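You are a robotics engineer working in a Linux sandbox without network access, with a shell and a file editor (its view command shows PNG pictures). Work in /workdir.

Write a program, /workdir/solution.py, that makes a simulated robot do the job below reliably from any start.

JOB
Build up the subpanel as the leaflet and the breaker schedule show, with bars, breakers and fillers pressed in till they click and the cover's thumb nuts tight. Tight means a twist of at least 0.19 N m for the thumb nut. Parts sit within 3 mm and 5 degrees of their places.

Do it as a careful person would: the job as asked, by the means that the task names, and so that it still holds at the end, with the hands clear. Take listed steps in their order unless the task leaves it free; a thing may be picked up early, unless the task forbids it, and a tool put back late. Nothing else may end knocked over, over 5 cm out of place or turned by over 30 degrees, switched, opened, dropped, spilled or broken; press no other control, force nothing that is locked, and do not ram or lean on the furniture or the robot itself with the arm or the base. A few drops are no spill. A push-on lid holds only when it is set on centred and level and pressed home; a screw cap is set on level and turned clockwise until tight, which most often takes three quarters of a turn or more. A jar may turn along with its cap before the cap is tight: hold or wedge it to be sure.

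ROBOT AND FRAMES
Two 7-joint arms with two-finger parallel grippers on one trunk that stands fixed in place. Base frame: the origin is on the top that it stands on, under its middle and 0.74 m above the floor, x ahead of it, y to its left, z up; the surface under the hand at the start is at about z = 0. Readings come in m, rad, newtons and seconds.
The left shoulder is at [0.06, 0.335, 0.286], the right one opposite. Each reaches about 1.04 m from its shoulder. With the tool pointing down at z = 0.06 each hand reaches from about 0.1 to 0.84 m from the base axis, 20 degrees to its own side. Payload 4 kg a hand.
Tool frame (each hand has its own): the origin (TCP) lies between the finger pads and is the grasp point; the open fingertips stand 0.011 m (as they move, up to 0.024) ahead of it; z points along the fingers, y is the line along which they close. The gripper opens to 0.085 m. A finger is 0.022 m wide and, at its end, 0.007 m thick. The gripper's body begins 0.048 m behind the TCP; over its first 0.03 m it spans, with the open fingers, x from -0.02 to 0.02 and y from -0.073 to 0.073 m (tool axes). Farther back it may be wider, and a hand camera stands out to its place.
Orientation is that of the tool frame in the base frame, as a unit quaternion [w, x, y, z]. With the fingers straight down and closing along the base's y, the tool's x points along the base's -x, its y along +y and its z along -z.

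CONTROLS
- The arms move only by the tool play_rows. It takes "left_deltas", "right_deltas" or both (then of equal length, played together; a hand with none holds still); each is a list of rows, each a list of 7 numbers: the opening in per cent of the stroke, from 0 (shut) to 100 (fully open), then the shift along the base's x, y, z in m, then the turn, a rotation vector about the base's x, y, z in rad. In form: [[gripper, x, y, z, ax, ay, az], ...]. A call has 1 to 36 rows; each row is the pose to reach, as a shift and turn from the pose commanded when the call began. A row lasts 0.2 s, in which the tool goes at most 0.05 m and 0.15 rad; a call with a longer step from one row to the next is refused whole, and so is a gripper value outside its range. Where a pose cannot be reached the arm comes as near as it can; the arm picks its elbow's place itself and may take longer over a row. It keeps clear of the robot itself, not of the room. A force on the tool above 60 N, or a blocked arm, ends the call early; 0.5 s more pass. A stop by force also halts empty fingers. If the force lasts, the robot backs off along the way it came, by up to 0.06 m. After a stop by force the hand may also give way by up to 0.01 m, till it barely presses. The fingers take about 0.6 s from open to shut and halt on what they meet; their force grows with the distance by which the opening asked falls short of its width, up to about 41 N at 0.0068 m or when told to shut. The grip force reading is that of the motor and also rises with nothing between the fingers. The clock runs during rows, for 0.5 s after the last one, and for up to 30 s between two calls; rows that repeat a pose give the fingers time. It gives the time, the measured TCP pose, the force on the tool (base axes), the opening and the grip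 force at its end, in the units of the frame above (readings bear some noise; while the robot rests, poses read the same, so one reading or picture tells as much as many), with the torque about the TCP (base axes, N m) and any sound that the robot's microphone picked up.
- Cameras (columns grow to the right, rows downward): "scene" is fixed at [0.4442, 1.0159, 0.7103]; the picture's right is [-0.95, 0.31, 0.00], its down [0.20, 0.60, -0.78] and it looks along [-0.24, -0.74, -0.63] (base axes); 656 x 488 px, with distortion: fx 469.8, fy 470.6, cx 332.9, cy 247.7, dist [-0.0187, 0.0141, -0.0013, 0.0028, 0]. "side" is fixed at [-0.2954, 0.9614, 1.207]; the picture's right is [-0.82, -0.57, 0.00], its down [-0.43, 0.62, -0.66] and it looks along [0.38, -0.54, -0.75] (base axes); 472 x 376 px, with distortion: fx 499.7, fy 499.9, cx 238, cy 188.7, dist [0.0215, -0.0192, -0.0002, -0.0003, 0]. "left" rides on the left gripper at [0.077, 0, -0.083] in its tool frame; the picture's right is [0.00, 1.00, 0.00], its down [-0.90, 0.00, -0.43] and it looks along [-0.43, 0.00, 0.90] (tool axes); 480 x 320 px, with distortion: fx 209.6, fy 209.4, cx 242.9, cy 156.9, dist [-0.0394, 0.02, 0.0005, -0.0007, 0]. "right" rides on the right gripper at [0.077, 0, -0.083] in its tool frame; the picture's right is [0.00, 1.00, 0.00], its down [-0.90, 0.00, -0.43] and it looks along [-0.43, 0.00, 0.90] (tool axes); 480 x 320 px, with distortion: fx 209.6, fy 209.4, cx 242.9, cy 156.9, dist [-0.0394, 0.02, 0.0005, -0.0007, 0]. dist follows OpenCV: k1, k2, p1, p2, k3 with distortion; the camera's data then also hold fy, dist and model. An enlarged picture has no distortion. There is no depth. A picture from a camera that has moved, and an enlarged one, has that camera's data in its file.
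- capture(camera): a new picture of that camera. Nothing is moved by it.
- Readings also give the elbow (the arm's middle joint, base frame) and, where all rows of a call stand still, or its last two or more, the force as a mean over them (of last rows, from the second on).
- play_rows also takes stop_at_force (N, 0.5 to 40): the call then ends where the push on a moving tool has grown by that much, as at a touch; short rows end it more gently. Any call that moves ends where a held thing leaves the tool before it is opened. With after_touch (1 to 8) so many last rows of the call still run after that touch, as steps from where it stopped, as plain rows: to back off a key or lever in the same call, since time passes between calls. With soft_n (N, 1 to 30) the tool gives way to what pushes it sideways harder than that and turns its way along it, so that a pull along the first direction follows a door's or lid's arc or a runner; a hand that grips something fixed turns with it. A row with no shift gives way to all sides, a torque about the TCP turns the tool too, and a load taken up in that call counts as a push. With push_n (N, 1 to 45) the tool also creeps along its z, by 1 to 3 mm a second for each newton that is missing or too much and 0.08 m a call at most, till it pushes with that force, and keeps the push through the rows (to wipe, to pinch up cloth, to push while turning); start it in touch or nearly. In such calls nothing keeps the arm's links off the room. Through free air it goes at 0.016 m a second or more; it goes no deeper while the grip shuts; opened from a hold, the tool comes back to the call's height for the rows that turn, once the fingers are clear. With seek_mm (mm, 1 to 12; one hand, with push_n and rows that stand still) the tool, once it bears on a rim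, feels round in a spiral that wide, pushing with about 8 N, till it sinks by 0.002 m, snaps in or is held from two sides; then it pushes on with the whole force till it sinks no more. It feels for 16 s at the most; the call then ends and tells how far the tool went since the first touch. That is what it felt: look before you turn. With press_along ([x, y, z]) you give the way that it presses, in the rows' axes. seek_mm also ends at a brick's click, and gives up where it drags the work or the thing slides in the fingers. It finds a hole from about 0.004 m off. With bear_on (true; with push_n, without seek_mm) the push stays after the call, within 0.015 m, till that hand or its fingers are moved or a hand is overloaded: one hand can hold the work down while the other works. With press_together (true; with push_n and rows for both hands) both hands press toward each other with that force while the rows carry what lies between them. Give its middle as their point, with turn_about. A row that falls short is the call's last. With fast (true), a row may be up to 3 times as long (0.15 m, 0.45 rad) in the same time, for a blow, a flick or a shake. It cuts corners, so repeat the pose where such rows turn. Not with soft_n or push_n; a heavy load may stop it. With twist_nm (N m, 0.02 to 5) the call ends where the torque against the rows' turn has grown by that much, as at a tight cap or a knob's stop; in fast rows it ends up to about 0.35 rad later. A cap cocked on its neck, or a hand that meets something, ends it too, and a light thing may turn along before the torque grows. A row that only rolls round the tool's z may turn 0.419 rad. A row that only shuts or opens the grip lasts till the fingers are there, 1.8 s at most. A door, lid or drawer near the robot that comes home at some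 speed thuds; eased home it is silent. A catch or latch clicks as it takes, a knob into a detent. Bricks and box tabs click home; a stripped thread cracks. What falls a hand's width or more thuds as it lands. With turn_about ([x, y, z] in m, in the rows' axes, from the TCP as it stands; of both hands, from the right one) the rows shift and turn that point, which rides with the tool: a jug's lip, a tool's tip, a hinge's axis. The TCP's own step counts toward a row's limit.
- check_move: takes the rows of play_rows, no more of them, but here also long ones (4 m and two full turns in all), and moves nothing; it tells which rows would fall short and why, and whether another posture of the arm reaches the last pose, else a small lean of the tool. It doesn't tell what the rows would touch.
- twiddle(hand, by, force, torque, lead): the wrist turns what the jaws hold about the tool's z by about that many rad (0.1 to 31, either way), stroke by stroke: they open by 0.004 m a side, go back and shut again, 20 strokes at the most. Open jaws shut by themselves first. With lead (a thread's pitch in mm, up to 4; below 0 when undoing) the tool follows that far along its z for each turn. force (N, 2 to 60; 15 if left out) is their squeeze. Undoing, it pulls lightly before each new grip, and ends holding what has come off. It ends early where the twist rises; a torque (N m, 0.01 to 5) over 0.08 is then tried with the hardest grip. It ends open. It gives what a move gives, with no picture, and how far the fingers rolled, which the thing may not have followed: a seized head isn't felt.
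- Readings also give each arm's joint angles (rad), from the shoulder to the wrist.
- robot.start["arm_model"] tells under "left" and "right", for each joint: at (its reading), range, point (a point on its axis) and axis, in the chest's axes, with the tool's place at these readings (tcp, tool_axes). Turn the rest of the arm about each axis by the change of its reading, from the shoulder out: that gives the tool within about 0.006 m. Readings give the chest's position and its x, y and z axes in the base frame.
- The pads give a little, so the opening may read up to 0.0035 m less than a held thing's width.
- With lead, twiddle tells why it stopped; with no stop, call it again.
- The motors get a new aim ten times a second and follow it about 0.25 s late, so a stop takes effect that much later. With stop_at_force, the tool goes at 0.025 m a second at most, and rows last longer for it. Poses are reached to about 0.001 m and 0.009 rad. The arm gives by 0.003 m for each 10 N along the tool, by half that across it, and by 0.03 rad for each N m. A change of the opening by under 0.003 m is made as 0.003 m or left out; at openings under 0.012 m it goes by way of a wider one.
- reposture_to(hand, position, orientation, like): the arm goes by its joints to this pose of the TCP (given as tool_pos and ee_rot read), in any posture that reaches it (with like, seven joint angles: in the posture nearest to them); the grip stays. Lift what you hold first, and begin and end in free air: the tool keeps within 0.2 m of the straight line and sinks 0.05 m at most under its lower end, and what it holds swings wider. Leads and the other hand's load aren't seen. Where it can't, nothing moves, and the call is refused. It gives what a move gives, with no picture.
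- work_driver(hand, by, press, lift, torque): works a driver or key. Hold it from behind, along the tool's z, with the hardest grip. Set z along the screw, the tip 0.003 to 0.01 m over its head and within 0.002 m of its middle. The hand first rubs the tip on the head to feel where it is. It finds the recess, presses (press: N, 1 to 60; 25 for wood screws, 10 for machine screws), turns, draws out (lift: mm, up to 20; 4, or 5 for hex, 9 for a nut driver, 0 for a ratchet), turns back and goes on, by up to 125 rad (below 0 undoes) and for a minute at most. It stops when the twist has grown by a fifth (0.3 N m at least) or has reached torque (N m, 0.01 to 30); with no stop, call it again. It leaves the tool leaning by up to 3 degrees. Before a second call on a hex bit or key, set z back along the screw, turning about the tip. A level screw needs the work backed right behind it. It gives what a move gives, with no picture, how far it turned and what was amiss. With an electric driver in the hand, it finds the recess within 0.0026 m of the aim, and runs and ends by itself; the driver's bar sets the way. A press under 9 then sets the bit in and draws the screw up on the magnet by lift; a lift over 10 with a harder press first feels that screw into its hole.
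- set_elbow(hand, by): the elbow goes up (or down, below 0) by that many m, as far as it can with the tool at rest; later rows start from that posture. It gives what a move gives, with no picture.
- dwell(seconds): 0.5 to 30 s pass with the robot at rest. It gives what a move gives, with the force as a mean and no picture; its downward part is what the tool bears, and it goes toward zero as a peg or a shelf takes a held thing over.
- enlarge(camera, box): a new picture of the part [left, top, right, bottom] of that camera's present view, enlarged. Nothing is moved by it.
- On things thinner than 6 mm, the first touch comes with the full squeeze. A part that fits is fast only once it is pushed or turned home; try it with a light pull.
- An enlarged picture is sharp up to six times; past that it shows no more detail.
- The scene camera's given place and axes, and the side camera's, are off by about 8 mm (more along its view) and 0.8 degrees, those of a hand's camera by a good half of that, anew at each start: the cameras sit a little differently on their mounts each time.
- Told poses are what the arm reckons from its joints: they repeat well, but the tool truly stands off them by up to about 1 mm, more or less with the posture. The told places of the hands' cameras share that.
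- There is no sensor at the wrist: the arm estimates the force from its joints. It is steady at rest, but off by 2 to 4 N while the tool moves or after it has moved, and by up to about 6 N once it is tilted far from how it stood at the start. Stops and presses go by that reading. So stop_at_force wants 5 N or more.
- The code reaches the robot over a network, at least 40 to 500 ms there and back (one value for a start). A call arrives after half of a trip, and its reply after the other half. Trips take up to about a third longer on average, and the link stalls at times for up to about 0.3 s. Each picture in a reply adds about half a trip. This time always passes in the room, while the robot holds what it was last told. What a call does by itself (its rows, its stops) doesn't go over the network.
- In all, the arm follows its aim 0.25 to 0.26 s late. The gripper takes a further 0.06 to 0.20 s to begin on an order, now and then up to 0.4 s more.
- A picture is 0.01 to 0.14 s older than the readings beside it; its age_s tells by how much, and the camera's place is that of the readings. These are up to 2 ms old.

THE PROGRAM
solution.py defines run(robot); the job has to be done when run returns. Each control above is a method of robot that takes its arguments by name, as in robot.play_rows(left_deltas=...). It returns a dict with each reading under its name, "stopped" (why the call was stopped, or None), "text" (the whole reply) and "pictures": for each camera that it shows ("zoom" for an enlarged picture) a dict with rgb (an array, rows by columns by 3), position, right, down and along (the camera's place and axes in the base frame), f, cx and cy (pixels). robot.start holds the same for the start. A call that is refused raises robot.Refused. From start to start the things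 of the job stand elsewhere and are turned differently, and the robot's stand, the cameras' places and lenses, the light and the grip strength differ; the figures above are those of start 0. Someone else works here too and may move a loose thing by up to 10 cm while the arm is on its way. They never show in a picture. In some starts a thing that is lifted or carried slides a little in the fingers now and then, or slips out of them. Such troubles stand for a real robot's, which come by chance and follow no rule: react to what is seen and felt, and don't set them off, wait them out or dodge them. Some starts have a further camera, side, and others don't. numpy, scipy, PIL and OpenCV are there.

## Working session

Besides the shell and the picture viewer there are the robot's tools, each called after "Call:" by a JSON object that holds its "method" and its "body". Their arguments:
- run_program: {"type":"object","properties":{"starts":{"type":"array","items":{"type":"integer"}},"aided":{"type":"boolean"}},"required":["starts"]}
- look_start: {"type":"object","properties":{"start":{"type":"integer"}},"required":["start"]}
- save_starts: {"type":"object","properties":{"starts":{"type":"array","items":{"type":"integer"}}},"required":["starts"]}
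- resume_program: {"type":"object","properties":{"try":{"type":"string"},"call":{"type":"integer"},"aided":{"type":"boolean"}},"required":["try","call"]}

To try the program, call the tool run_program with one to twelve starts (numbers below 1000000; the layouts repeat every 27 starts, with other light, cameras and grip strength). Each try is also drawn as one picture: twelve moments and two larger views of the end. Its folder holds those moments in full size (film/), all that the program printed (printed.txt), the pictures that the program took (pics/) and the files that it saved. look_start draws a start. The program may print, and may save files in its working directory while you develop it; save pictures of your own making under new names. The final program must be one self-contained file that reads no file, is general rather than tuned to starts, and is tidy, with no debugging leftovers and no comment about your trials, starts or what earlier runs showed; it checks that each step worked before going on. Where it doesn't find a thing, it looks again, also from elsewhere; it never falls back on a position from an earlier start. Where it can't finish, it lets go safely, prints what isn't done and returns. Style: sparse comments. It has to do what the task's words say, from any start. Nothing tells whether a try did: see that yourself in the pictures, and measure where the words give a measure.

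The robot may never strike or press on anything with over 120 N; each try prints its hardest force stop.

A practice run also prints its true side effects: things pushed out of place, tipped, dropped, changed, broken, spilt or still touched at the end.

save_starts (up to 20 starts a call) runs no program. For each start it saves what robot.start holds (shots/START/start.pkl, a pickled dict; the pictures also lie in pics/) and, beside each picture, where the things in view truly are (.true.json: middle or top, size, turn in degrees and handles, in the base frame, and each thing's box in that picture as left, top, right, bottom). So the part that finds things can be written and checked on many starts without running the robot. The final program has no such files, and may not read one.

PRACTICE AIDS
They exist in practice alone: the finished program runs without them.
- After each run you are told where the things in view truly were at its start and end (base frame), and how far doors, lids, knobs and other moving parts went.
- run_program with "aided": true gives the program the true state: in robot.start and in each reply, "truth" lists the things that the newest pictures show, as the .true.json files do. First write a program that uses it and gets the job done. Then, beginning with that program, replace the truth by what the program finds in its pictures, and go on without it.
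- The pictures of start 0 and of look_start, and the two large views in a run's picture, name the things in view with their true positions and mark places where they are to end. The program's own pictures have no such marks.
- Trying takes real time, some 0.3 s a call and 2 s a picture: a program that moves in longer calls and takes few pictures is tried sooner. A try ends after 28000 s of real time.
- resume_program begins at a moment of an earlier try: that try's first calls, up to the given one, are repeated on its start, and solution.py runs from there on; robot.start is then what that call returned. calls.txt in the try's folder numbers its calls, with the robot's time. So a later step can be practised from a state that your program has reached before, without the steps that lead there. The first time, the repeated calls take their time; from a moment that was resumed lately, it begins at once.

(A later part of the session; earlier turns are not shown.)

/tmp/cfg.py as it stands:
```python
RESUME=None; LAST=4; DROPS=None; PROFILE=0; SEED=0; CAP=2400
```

View /workdir/v/a.png

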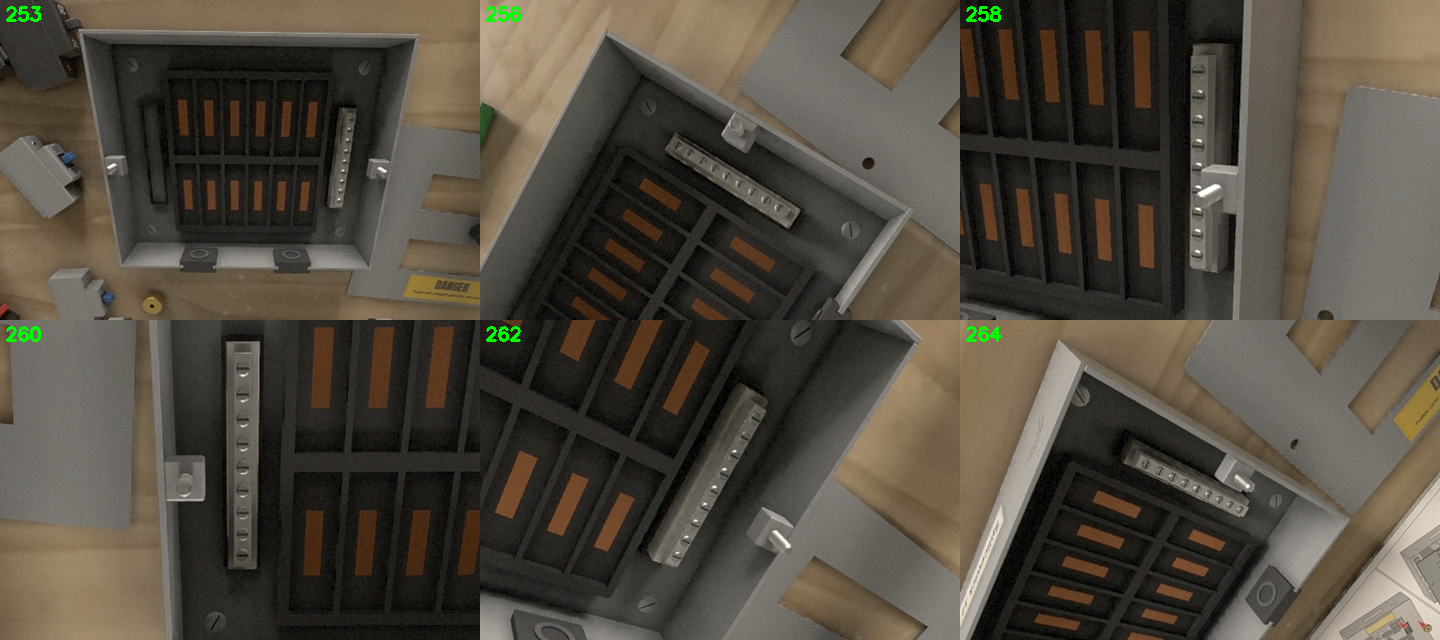

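```bash
cd /workdir; ls; wc -l parts/*; cat mk.sh dev.sh; cat src/full.py
```

```text
__pycache__
dev.sh
g.sh
layouts.txt
mk.sh
parts
pics
runs
shots
solution.py
src
start0
tools
tr.sh
v
    96 parts/00_head.py
   193 parts/10_shapes.py
   223 parts/15_view.py
   201 parts/16_find.py
   188 parts/20_arm.py
    47 parts/25_calib.py
   103 parts/30_table.py
   101 parts/35_strays.py
   306 parts/40_plan.py
    15 parts/45_steps.py
   192 parts/50_hands.py
   159 parts/60_work.py
   216 parts/70_build.py
  2040 total
#!/bin/bash
cd /workdir; for f in parts/*.py; do cat $f; echo; echo; done > solution.py; for f in "$@"; do cat $f >> solution.py; done; python3 -m py_compile solution.py; date
#!/bin/bash
echo "RESUME=${1:-None}; LAST=${2:-17}; DROPS=${3:-None}; PROFILE=${4:-0}; SEED=${5:-0}; CAP=${6:-2400}" > /tmp/cfg.py; /workdir/mk.sh src/dev_head.py /tmp/cfg.py src/full.py
_run=run
def run(robot):
    global Builder, STEPS
    t=_time.time(); B=Builder; first=0
    if RESUME:
        c,robot=load_state(B,robot,RESUME[0]); first=RESUME[1]; c.get_bearings=lambda: None
    else:
        robot=Recorder(robot); c=B(robot)
    CELLS.append(c); ROBOT.append(robot); ALL=STEPS; STEPS=STEPS[first:LAST]; Builder=lambda robot: c; install=c.install
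    def step(name,place):
        k=ALL.index((name,place)); save_state(c,k); robot.note('STEP',k,name); return install(name,place)
    c.install=step
    import cProfile,pstats; prof=cProfile.Profile() if PROFILE else None
    if DROPS: inject(c,robot)
    try: prof.runcall(_run,robot) if prof else _run(robot)
    finally:
        if prof: prof.dump_stats('prof.bin')
        robot.note('cpu',round(_time.process_time()))
        robot.dump(); robot.note('real',round(_time.time()-t),round(robot.t_robot))

def inject(c,robot):
    """Dev only: lets go of the part on its way over the box, once in each of the steps in DROPS."""
    rng=np.random.default_rng(int(abs(c.arms[0].readings['left_tool_pos'][0])*1e5)+SEED); lower=c.lower; install=c.install; todo=[]
    def step(name,place):
        k=_ALL.index((name,place)); todo[:]=[k] if k in DROPS else []
        done=install(name,place); robot.note('RESULT',k,name,done); _print('RESULT',k,name,done)
        if not done:
            c.needed[name]-=1
            for p in [p for p in c.table.parts if p.fallen]: c.table.parts.remove(p); c.table.built=c.table.built.joined(p.shape,inverse(c.table.box)@p.pose)
        return True
    def drop(arm,goal,seek):
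        if not todo: return lower(arm,goal,seek)
        todo.clear(); c.park(c.other(arm))
        T=shifted(arm.box@goal@inverse(arm.load.pose),max(HOVER-goal[2,3],0.045)*Z)
        poses=arm.spaced(c.route(arm,T),0.045); margin=0.1 if arm.load.part.kind=='cover' else 0.01
        ks=[k for k,P in enumerate(poses[:-1]) if c.table.in_box(P[:3,3],margin) and k>0] or [len(poses)-2]
        k=rng.choice(ks); poses=poses[:k+2]; start=arm.tool[:3,3]
        if len(poses)>36: arm.follow(poses[:-20],0.045); poses=poses[-20:]
        rows=arm.rows(poses); name=arm.load.part.name; arm.grip=min(STROKE,arm.load.width+0.02); arm.load=None
        for r in rows[-2:]: r[0]=100*arm.grip/STROKE
        arm.call('play_rows',**{arm.name+'_deltas':rows}); back=start-arm.tool[:3,3]
        raise Trouble(f'the {name} DROPPED',arm.tool[:3,3]+back*0.03/max(0.15,np.linalg.norm(back)))
    c.install=step; c.lower=drop
_ALL=list(STEPS)
```

```bash
cd /workdir; cat parts/00_head* parts/10_shapes* parts/15_view*
```

```text
"""Builds up the subpanel: entries and bars, both breaker rows, cover, fillers and thumb nuts.

The hand cameras map the table and fit shape models to what they see. A part that cannot go
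straight to its place is first stood upright or moved, the bars by way of the other hand.
Poses are 4 x 4 matrices in metres; the shapes are written in millimetres.
"""
import copy
import itertools
import math
from collections import Counter, namedtuple
from functools import cached_property, lru_cache

import cv2
import numpy as np
from scipy.ndimage import maximum_filter1d
from scipy.optimize import least_squares
from scipy.spatial import ConvexHull
from scipy.spatial.transform import Rotation

MM = 0.001
DEG = np.pi / 180
X, Y, Z = np.eye(3)


class Trouble(Exception):
    """A step did not come out as expected; place tells where to look again."""

    def __init__(self, what, place=None):
        super().__init__(what)
        self.place = place


# ---------------------------------------------------------------- poses

def turn(vector):
    """The rotation matrix of a rotation vector."""
    x, y, z = map(float, vector)
    angle = math.hypot(x, y, z) + 1e-12
    s, c = math.sin(angle) / angle, (1 - math.cos(angle)) / angle ** 2
    return np.array([[1 - c * (y * y + z * z), c * x * y - s * z, c * x * z + s * y],
                     [c * x * y + s * z, 1 - c * (x * x + z * z), c * y * z - s * x],
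                     [c * x * z - s * y, c * y * z + s * x, 1 - c * (x * x + y * y)]])


def turn_of(R):
    if np.trace(R) < -0.99:
        return Rotation.from_matrix(R).as_rotvec()
    sine = np.array([R[2, 1] - R[1, 2], R[0, 2] - R[2, 0], R[1, 0] - R[0, 1]]) / 2
    size = math.hypot(*sine) + 1e-12
    return sine * math.atan2(size, (np.trace(R) - 1) / 2) / size


def pose(R=np.eye(3), p=(0, 0, 0)):
    T = np.eye(4)
    T[:3, :3], T[:3, 3] = R, p
    return T


def inverse(T):
    return pose(T[:3, :3].T, -T[:3, :3].T @ T[:3, 3])


def apply(T, points):
    return points @ T[:3, :3].T + T[:3, 3]


def shifted(T, by):
    return pose(T[:3, :3], T[:3, 3] + by)


def nudged(T, step, centre):
    """T after a shift step[:3] and a turn step[3:] about centre."""
    R = turn(step[3:])
    return pose(R @ T[:3, :3], centre + R @ (T[:3, 3] - centre) + step[:3])


def step_between(A, B):
    return np.concatenate([B[:3, 3] - A[:3, 3], turn_of(B[:3, :3] @ A[:3, :3].T)])


def unit(v):
    return v / np.linalg.norm(v, axis=-1, keepdims=True)


def wrap(angle):
    return (angle + np.pi) % (2 * np.pi) - np.pi


def heading(angle):
    return np.array([np.cos(angle), np.sin(angle), 0])


def frame(y, z):
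    return np.stack([np.cross(y, z), y, z], 1)


# ---------------------------------------------------------------- shapes

def loft(levels, x=0, y=0, sides=4):
    """Corners of a convex solid with a (z, half x, half y) outline at each level."""
    angles = (np.arange(sides) + 0.5) * 2 * np.pi / sides
    ring = np.c_[np.cos(angles), np.sin(angles)] * (np.sqrt(2) if sides == 4 else 1)
    return np.vstack([np.c_[ring * (a, b) + (x, y), np.full(sides, z)] for z, a, b in levels])


def block(xs, ys, zs):
    return np.array(list(itertools.product(xs, ys, zs)), float)


def drum(radius, z0, z1, x=0, y=0, sides=24):
    return loft([(z0, radius, radius), (z1, radius, radius)], x, y, sides)


def ball(points):
    """Middle and radius of a ball round the points."""
    points = points.T.copy()
    middle = (points.min(1) + points.max(1)) / 2
    return np.append(middle, math.sqrt(((points - middle[:, None]) ** 2).sum(0).max()))


class Shape:
    """A union of convex solids, with points along its edges."""

    def __init__(self, solids, spacing=2.0, most=100):
        self.solids = [solid * MM for solid in solids]
        self.corners = np.vstack(self.solids)
        self.centre, self.radius = ball(self.corners)[:3], ball(self.corners)[3]
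        self.balls = np.array([ball(solid) for solid in self.solids])
        self.planes, samples = [], []
        for solid in self.solids:
            hull = ConvexHull(solid)
            self.planes.append(np.unique(hull.equations.round(6), axis=0))
            for i, neighbours in enumerate(hull.neighbors):
                for k, j in enumerate(neighbours):
                    n1, n2 = hull.equations[[i, j], :3]
                    if i < j and n1 @ n2 < 0.9999:
                        a, b = solid[np.delete(hull.simplices[i], k)]
                        count = int(np.clip(np.linalg.norm(b - a) / (spacing * MM), 1, most))
                        samples += [(a + (b - a) * (m + 0.5) / count, unit(b - a), n1, n2)
                                    for m in range(count)]
        samples = np.array(samples)
        point, _, n1, n2 = samples.transpose(1, 0, 2)
        left, right, out = (self.contains(point + 0.15 * MM * v + 0.002 * MM * (n1 + n2))
                            for v in (n1 - n2, n2 - n1, n1 + n2))
        seam = ((left ^ right) & ~out) | (left & right)
        self.points, self.tangents, self.n1, self.n2 = samples[~seam].transpose(1, 0, 2)
        self.sharp = (self.n1 * self.n2).sum(1) < 0.5

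    def joined(self, other, T):
        """This shape with another one fixed to it at T."""
        both, R = copy.copy(self), T[:3, :3]
        both.planes = self.planes + [planes @ inverse(T) for planes in other.planes]
        both.solids = self.solids + [apply(T, solid) for solid in other.solids]
        both.balls = np.array([ball(solid) for solid in both.solids])
        both.points = np.vstack([self.points, apply(T, other.points)])
        both.sharp = np.r_[self.sharp, other.sharp]
        for name in ('tangents', 'n1', 'n2'):
            setattr(both, name, np.vstack([getattr(self, name), getattr(other, name) @ R.T]))
        return both

    def depths(self, points, eye=None):
        """For each solid near the points or their lines to eye: its faces, and how far outside them the points lie."""
        if len(points):
            around = ball(points)
            offsets, way = self.balls[:, :3] - around[:3], np.zeros(3) if eye is None else eye - around[:3]
            offsets -= np.clip(offsets @ way / (way @ way + 1e-12), 0, 1)[:, None] * way
            columns = np.vstack([points.T, np.ones(len(points))])
            for k in np.flatnonzero(np.linalg.norm(offsets, axis=1) < self.balls[:, 3] + around[3] + 3 * MM):
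                yield self.planes[k], self.planes[k] @ columns

    def contains(self, points, margin=0.0):
        inside = np.zeros(len(points), bool)
        for _, depth in self.depths(points):
            inside |= depth.max(0) < margin
        return inside

    def hides(self, points, eye, margin=-0.05 * MM):
        """Which points are hidden from eye by this shape, grown by margin."""
        hidden = np.zeros(len(points), bool)
        for planes, depth in self.depths(points, eye):
            eye_depth = planes[:, :3] @ eye + (planes[:, 3] - margin + 1e-12)
            meet, facing = (margin - depth) / eye_depth[:, None], eye_depth > 0
            hidden |= meet[~facing].max(0, initial=0) < meet[facing].min(0, initial=np.inf)
        return hidden

    def visible_edges(self, eye):
        """Indices of the edge points seen from eye, and which of them lie on an outline."""
        sight = eye - self.points
        front1, front2 = (sight * self.n1).sum(1) > 0, (sight * self.n2).sum(1) > 0
        seen = np.flatnonzero((front1 ^ front2) | (front1 & front2 & self.sharp))
        seen = seen[~self.hides(self.points[seen], eye)]
        return seen, (front1 ^ front2)[seen]


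PITCH, ROW, STUD, HOLDER, NOTCH, RIM = 25.4, 39, 121, 97.9, 50, 61
STRIPS = [((slot - 2.5) * PITCH, y) for y in (-ROW, ROW) for slot in range(6)]


def breaker_solids(poles):
    wide = (poles - 1) * PITCH / 2
    half = 12.4 + wide
    feet = [loft([(0, 9.3, 32.7), (1.8, 11.1, 34.5), (6.01, 11.1, 34.5)], x)
            for x in sorted({-wide, wide})]
    body = loft([(6, half, 38), (43.8, half, 38), (45, half - 1.2, 36.8)])
    nose = loft([(44.99, half, 20), (58, half, 20), (60, half - 2, 18)])
    toggle = block((-4.5 - wide, 4.5 + wide), (-3.9, 3.9), (59.99, 70.7))
    return feet + [body, nose, toggle]


def entry_solids():
    cheeks = [np.vstack([block((-18, 18), (4.1 * s, 6.6 * s), [0]),
                         block((-19, 19), (2.05 * s, 6.6 * s), (4, 33.7))]) for s in (-1, 1)]
    return cheeks + [block((-15, 15), (-2.06, 2.06), (6, 33.7))]


def cover_solids():
    plate = [block((77.1 * s, 132.5 * s), (-105, 105), (0, 3)) for s in (-1, 1)]
    plate += [block((-77.11, 77.11), ys, (0, 3)) for ys in ((-105, -60), (-18, 18), (60, 105))]
    holes = [drum(3.8, 2.99, 3.2, STUD * s, sides=12) for s in (-1, 1)]
    knob = loft([(2.99, 12, 12), (29, 12, 12), (31, 10, 10)], sides=24)
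    return plate + holes + [block((-58, 58), (-99.8, -66.1), (2.99, 3.2)), knob]


def box_solids():
    solids = [block((-132.4, 132.4), (-104.9, 104.9), (0, 3)),
              block((-132.4, 132.4), (-104.9, -102), (2.99, RIM)),
              block((-132.4, 132.4), (102, 104.9), (2.99, 33)),
              block((-34.5, 34.5), (102, 104.9), (32.99, RIM)),
              block((-79.5, 79.5), (-80, 80), (2.99, 14.9)),
              block((-74.61, 74.61), (-4.1, 4.1), (14.89, 20))]
    for s in (-1, 1):
        solids += [block((129.5 * s, 132.4 * s), (-102.01, 102.01), (2.99, RIM)),
                   block((65.5 * s, 132.4 * s), (102, 104.9), (32.99, RIM)),
                   block((114 * s, 129.51 * s), (-8, 8), (49, RIM)),
                   block((-79.5, 79.5), (73.9 * s, 80 * s), (14.89, 20)),
                   block((74.6 * s, 79.5 * s), (-73.91, 73.91), (14.89, 20)),
                   block((88.5 * s, 107.3 * s), (-52.4, 52.4), (2.99, 9)),
                   drum(3, RIM - 0.01, 75, STUD * s, sides=12)]
    return solids + [block((x - 4, x + 4), (y - 16, y + 16), (14.89, 15.2)) for x, y in STRIPS]


BOX = Shape(box_solids(), 4)
PAN = Shape([block((-79.5, 79.5), (-80, 80), (3, 21))], 50)
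SHAPES = {
    'single': Shape(breaker_solids(1)),
    'double': Shape(breaker_solids(2)),
    'bar': Shape([loft([(0, 5.5, 48.5), (1.5, 7, 50), (16, 7, 50)]),
                  block((-4, 4), (-46, 46), (15.99, 23.5))], 1, 26),
    'entry': Shape(entry_solids(), 1),
    'filler': Shape([loft([(0, 10, 18.3), (2, 12, 20.3), (6.51, 12, 20.3)]),
                     block((-12.3, 12.3), (-23.8, 23.8), (6.5, 8.3)),
                     block((-3.9, 3.9), (-14.8, 14.8), (8.29, 22.7))], 1),
    'nut': Shape([drum(8, 0, 5.01), drum(12.7, 5, 15, sides=48), drum(3.2, 14.99, 15.2)], 1),
    'cover': Shape(cover_solids(), 3),
}


def tip_reach(opening):
    """How far the fingertips stand ahead of the TCP."""
    return np.sqrt(0.05715 ** 2 - (opening / 2 - 0.0057) ** 2) - 0.0329


def finger_solids(opening_mm):
    inner, tip = opening_mm / 2, tip_reach(opening_mm * MM) / MM
    crank_y, crank_z = np.interp(opening_mm, (0, 85), (56, 63)), np.interp(opening_mm, (0, 85), (-62, -86))
    solids = []
    for s in (-1, 1):
        knuckle = block((-13.5, 13.5), s * (inner + np.array([19, 31])), (tip - 56, tip - 44.5))
        crank = block((-17, 17), (s * (crank_y - 6), s * (crank_y + 7)), (crank_z - 7, crank_z + 5))
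        root = block((-13.5, 13.5), (s * inner, s * (inner + 14)), (tip - 50, tip - 37.5))
        solids += [block((-11, 11), (s * inner, s * (inner + 7)), (tip - 37.5, tip)),
                   block((-7.5, 7.5), (s * (inner + 7), s * (inner + 13)), (tip - 40, tip - 6.5)),
                   np.vstack([root, knuckle]), np.vstack([knuckle, crank]),
                   np.vstack([root, block((-19.5, 19.5), (s * 6, s * 20), (-82, -72))])]
    return solids


@lru_cache(None)
def finger_shape(opening_mm):
    return Shape(finger_solids(opening_mm), 50)


@lru_cache(None)
def hand_shape(opening_mm):
    palm = np.vstack([block((-12, 12), (-22, 22), [-48]), block((-20, 20), (-42, 42), (-80, -100))])
    camera = np.vstack([block([66], (-15, 15), [-96]), block((86, 97), (-15, 15), [-88]),
                        block((38, 97), (-15, 15), [-122])])
    return Shape([palm, camera, drum(39, -310, -100, sides=10), block((-53, -28), (-20, 20), (-118, -83)),
                  block((30, 80), (-46, 46), (-166, -140))] + finger_solids(opening_mm), 6)
# ---------------------------------------------------------------- pictures

def ramp(value, low, high):
    return np.clip((value - low) / (high - low), 0, 1)


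def disc(radius):
    return cv2.getStructuringElement(cv2.MORPH_ELLIPSE, (2 * radius + 1,) * 2)


def sample(image, uv):
    uv = uv.astype(np.float32)
    if uv.size == 0:
        return np.zeros(uv.shape[:-1] + image.shape[2:])
    values = cv2.remap(image, uv.reshape(len(uv), -1, 2), None, cv2.INTER_LINEAR, None, cv2.BORDER_REPLICATE)
    return values.reshape(uv.shape[:-1] + image.shape[2:])


class View:
    """An enlarged picture of a hand camera. Warmth, the log of red over blue, tells wood from parts."""

    def __init__(self, picture, arm):
        self.arm, self.tool, self.opening = arm, arm.tool, arm.opening
        u, _, v = np.linalg.svd(np.stack([picture[axis] for axis in ('right', 'down', 'along')], 1))
        self.told = pose(u @ v, picture['position'])
        self.focal, self.middle = picture['f'], np.array([picture['cx'], picture['cy']])
        rgb = picture['rgb'].astype(np.float32)
        self.size = np.array(rgb.shape[1::-1])
        red, green, blue = np.log(cv2.GaussianBlur(rgb, (0, 0), 1) + 3).transpose(2, 0, 1)
        self.brightness, self.warmth, self.greenness = (red + green + blue) / 3, red - blue, green - (red + blue) / 2
        tint = np.log((rgb[..., :1] + 10) / (rgb[..., 2:] + 10))
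        self.edge_image = cv2.GaussianBlur(np.dstack([16 * np.sqrt(rgb + 4), 60 * tint]), (0, 0), 0.8)

    @property
    def camera(self):
        return self.told @ self.arm.camera_error

    @cached_property
    def foreground(self):
        warmth, greenness = self.warmth - self.arm.wood[1], self.greenness - self.arm.wood[2]
        dark = ramp(self.arm.wood[0] - self.brightness, 0.3, 0.8)
        mask = np.maximum.reduce([ramp(0.1 * dark - warmth, 0.14, 0.26), ramp(warmth, 0.28, 0.42),
                                  ramp(np.abs(greenness), 0.08, 0.14)]).astype(np.float32)
        return cv2.morphologyEx(mask, cv2.MORPH_CLOSE, np.ones((3, 3)))

    def slopes(self, radius):
        """How well an edge across each of eight directions is borne out within radius of each pixel."""
        du, dv = (cv2.Sobel(self.edge_image, -1, *order) / 8 for order in ((1, 0), (0, 1)))
        maps = [ramp(np.linalg.norm(du * np.cos(a) + dv * np.sin(a), axis=2), 2, 12)
                for a in np.arange(8, dtype=np.float32) * np.pi / 8]
        return np.array([cv2.GaussianBlur(cv2.dilate(image, disc(int(radius))), (0, 0), 1 + 0.4 * radius)
                         for image in maps])

    def project(self, points):
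        local = apply(inverse(self.camera), points)
        return self.middle + self.focal * local[..., :2] / np.maximum(local[..., 2:], 0.005)

    def shows(self, points, border=3):
        uv = self.project(points)
        return ((uv > border) & (uv < self.size - border - 1)).all(-1)

    def on_plane(self, image, height, outside):
        """The image as it lies on the level plane at that height."""
        lens = np.array([[self.focal, 0, self.middle[0]], [0, self.focal, self.middle[1]], [0, 0, 1]])
        cells = np.array([[0, CELL, TABLE.low[0]], [CELL, 0, TABLE.low[1]], [0, 0, height], [0, 0, 1]])
        matrix = lens @ inverse(self.camera)[:3] @ cells
        return cv2.warpPerspective(image, matrix, TABLE.shape[::-1], None, cv2.INTER_LINEAR | cv2.WARP_INVERSE_MAP,
                                   cv2.BORDER_CONSTANT, outside)

    def silhouette(self, things, grow):
        mask = np.zeros(self.size[::-1], np.uint8)
        for shape, T in things:
            if self.shows(apply(T, shape.corners), -20).any():
                for solid in shape.solids:
                    outline = cv2.convexHull(np.round(self.project(apply(T, solid))).astype(np.int32))
                    cv2.fillConvexPoly(mask, outline, 1)
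        return cv2.dilate(mask, disc(grow)) > 0

    def in_sight(self, points, blockers):
        keep = self.shows(points)
        for other, place in [(finger_shape(round(self.opening / MM)), self.tool), *blockers]:
            local = inverse(place)
            keep[keep] = ~other.hides(apply(local, points[keep]), apply(local, self.camera[:3, 3]), 0.7 * MM)
        return keep

    def open_edges(self, shape, T, blockers=()):
        """Indices of the shape's edge points in plain sight, and which of them lie on an outline."""
        seen, outline = shape.visible_edges(apply(inverse(T), self.camera[:3, 3]))
        keep = self.in_sight(apply(T, shape.points[seen]), blockers)
        return seen[keep], outline[keep]

    def normals(self, points, tangents):
        uv = self.project(points)
        along = unit(self.project(points + 0.1 * MM * tangents) - uv + 1e-9)
        return uv, along[:, ::-1] * (1, -1)

    def nearest_edges(self, uv, normals, radius):
        """How far along each normal the picture's best edge lies, and how strong it is."""
        steps = np.arange(-radius - 1, radius + 1.01, 0.5)
        line, across = uv[:, None] + steps[:, None] * normals[:, None], normals[:, None, ::-1] * (1, -1)
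        profile = np.mean([sample(self.edge_image, line + k * across) for k in (-1.5, 0, 1.5)], 0)
        slope = np.linalg.norm(profile[:, 2:] - profile[:, :-2], axis=2)
        before, here, after, steps = slope[:, :-2], slope[:, 1:-1], slope[:, 2:], steps[2:-2]
        merit = np.where((here >= before) & (here > after), here * np.exp(-(steps / radius) ** 2), 0)
        best = np.arange(len(uv)), merit.argmax(1)
        curve = np.minimum(before[best] - 2 * here[best] + after[best], -1e-6)
        offsets = steps[best[1]] + np.clip(0.25 * (before[best] - after[best]) / curve, -0.5, 0.5)
        return offsets, np.where(merit[best] > 0, here[best], 0)


# support is the share of the shape's edges that the pictures bear out; evidence grows with their length.
Fit = namedtuple('Fit', 'pose support evidence information')


def fit(shape, T, views, spread, search, axes=np.eye(3), blockers=(), lead=0):
    """Moves the shape from T onto the pictures' edges.

    spread tells how far T may be off along and about the axes, search how far away edges are looked for.
    """
    basis = np.kron(np.eye(2), axes)
    prior = basis @ np.diag(np.asarray(spread, float) ** -2) @ basis.T
    first, matches, information = T @ pose(p=shape.centre), np.zeros(1), prior
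    T = shifted(T, lead)
    for k, share in enumerate((1, 0.7, 0.45, 0.25, 0.12, 0.05, 0.05)):
        if k in (0, 3):
            seen = [(view, *view.open_edges(shape, T, blockers)) for view in views]
            seen = [entry for entry in seen if len(entry[1]) > 5]
        if not seen:
            break
        centre, terms = apply(T, shape.centre), []
        for view, indices, outline in seen:
            points = apply(T, shape.points[indices])
            uv, normals = view.normals(points, shape.tangents[indices] @ T[:3, :3].T)
            local = apply(inverse(view.camera), points)
            pixel = local[:, 2].mean() / view.focal
            radius, blur = max(2, round(share * search / pixel)), max(0.8, 0.25 * MM / pixel)
            offsets, strength = view.nearest_edges(uv, normals, radius)
            rate = np.c_[normals, -(normals * local[:, :2]).sum(1) / local[:, 2]] * view.focal / local[:, 2:]
            rate = rate @ view.camera[:3, :3].T
            weight = ramp(strength, 2.5, 10) * np.where(outline, 1, 0.6) * min(1, 40 / len(uv)) / blur ** 2
            terms.append(np.c_[rate, np.cross(points - centre, rate), offsets, weight, strength,
                               np.tile([max(0.3 * radius, 0.75 * blur), blur], (len(uv), 1))])
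        terms = np.vstack(terms)
        rates, (offsets, weight, strength, scale, blur) = terms[:, :6], terms[:, 6:].T
        drift, step = step_between(first, T @ pose(p=shape.centre)), np.zeros(6)
        for _ in range(5):
            weighted = rates.T * weight / (1 + ((offsets - rates @ step) / scale) ** 2)
            information = weighted @ rates + prior
            step = np.linalg.solve(information, weighted @ offsets - prior @ drift)
        T = nudged(T, step, centre)
        matches = (np.abs(offsets - rates @ step) < blur) * ramp(strength, 2, 5)
    return Fit(T, float(matches.mean()), (matches - 0.3).sum(), information)


def likeliest(expected, *others):
    """The expected fit, unless another one is clearly better."""
    best = max(others, key=lambda found: found.evidence)
    return best if best.evidence > 1.1 * expected.evidence + 10 else expected


def search_fit(shape, T, view, spread, reach, blockers=()):
    """A fit for when T may be off by up to reach: it is begun from the best shifts in the picture."""
    indices, _ = view.open_edges(shape, T, blockers)
    uv, normals = view.normals(apply(T, shape.points[indices]), shape.tangents[indices] @ T[:3, :3].T)
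    directions = np.round(np.arctan2(normals[:, 1], normals[:, 0]) * 8 / np.pi).astype(int) % 8
    pixel = abs(apply(inverse(view.camera), apply(T, shape.centre))[2]) / view.focal
    steps = np.linspace(-reach, reach, 25) / pixel
    shifts = np.stack(np.meshgrid(steps, steps), -1)
    u, v = np.moveaxis(np.clip(np.round(uv + shifts[:, :, None]).astype(int), 0, view.size - 1), -1, 0)
    scores = view.slopes(min(6, 0.3 * (steps[1] - steps[0])))[directions, v, u].sum(2)
    peaks = scores == cv2.dilate(scores, np.ones((3, 3)))
    moves = shifts[peaks][np.argsort(-scores[peaks])[:3]] * pixel @ view.camera[:3, :2].T
    return max((fit(shape, T, [view], spread, 0.003, blockers=blockers, lead=move) for move in moves),
               key=lambda found: found.evidence)


def refit(shape, T, view, near, far, reach, blockers=()):
    """A fit with the spread near, unless one with the spread far is clearly better."""
    close = fit(shape, T, [view], near, 0.002, blockers=blockers)
    return close if close.support > 0.85 else likeliest(close, search_fit(shape, T, view, far, reach, blockers))


def outline_match(shape, T, views, blockers=()):
    """Near 1 where the shape's outline parts foreground from wood. Low down, a part may mirror the wood."""
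    terms = []
    for view in views:
        indices, outline = view.open_edges(shape, T, blockers)
        indices, eye = indices[outline], view.camera[:3, 3]
        points = apply(T, shape.points[indices])
        out = unit(np.cross(shape.tangents[indices] @ T[:3, :3].T, points - eye))
        out *= np.sign((out * ((shape.n1 + shape.n2)[indices] @ T[:3, :3].T)).sum(1))[:, None]
        inset = np.maximum(2 * MM, 3 * np.linalg.norm(points - eye, axis=1, keepdims=True) / view.focal)
        within, beyond = points - inset * out, points + 2.5 * MM * out
        tests = [(beyond, shape, T)] + [(p, *blocker) for p in (within, beyond) for blocker in blockers]
        free = ~np.any([other.hides(apply(inverse(place), eye + 1.5 * (p - eye)), apply(inverse(place), eye))
                        for p, other, place in tests], 0)
        inside, outside = (sample(view.foreground, view.project(p[free])) for p in (within, beyond))
        terms.append(np.maximum(inside, 0.6 * ramp(points[free, 2], 0.006, 0.002)) - outside)
    terms = np.concatenate(terms + [[]])
    return terms.sum() / (len(terms) + 5)


def tone(views, shape, T, ranges, blockers):
    """Brightness, warmth and greenness against the wood's, of the faces of a block of the shape (mm)."""
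    low, high = np.array(ranges, float).T * MM
    spots = np.array(list(itertools.product((0.3, 0.4, 0.6, 0.7), repeat=3)))
    values, weights = [], []
    for view, axis, side in itertools.product(views, range(3), (0, 1)):
        points = low + (high - low) * np.unique(np.where(np.arange(3) == axis, side, spots), axis=0)
        normal, eye = np.eye(3)[axis] * (2 * side - 1), apply(inverse(T), view.camera[:3, 3])
        points = points[~shape.hides(points + 0.5 * MM * normal, eye) & view.in_sight(apply(T, points), blockers)]
        facing, uv = unit(eye - low) @ normal, view.project(apply(T, points))
        if facing > 0.3 and len(points):
            values.append(np.median([sample(image, uv) for image in (view.brightness, view.warmth, view.greenness)], 1)
                          - view.arm.wood)
            weights.append(len(points) * facing ** 2 * (1.3 + T[2, :3] @ normal) ** 2)
    return np.average(values, 0, weights) if values else np.full(3, np.nan)


def wood_tone(views):
    pixels = np.vstack([np.dstack([view.brightness, view.warmth, view.greenness])[::4, ::4].reshape(-1, 3)
                        for view in views])
    return np.median(pixels[pixels[:, 1] > np.percentile(pixels[:, 1], 8) + 0.3], 0)
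```

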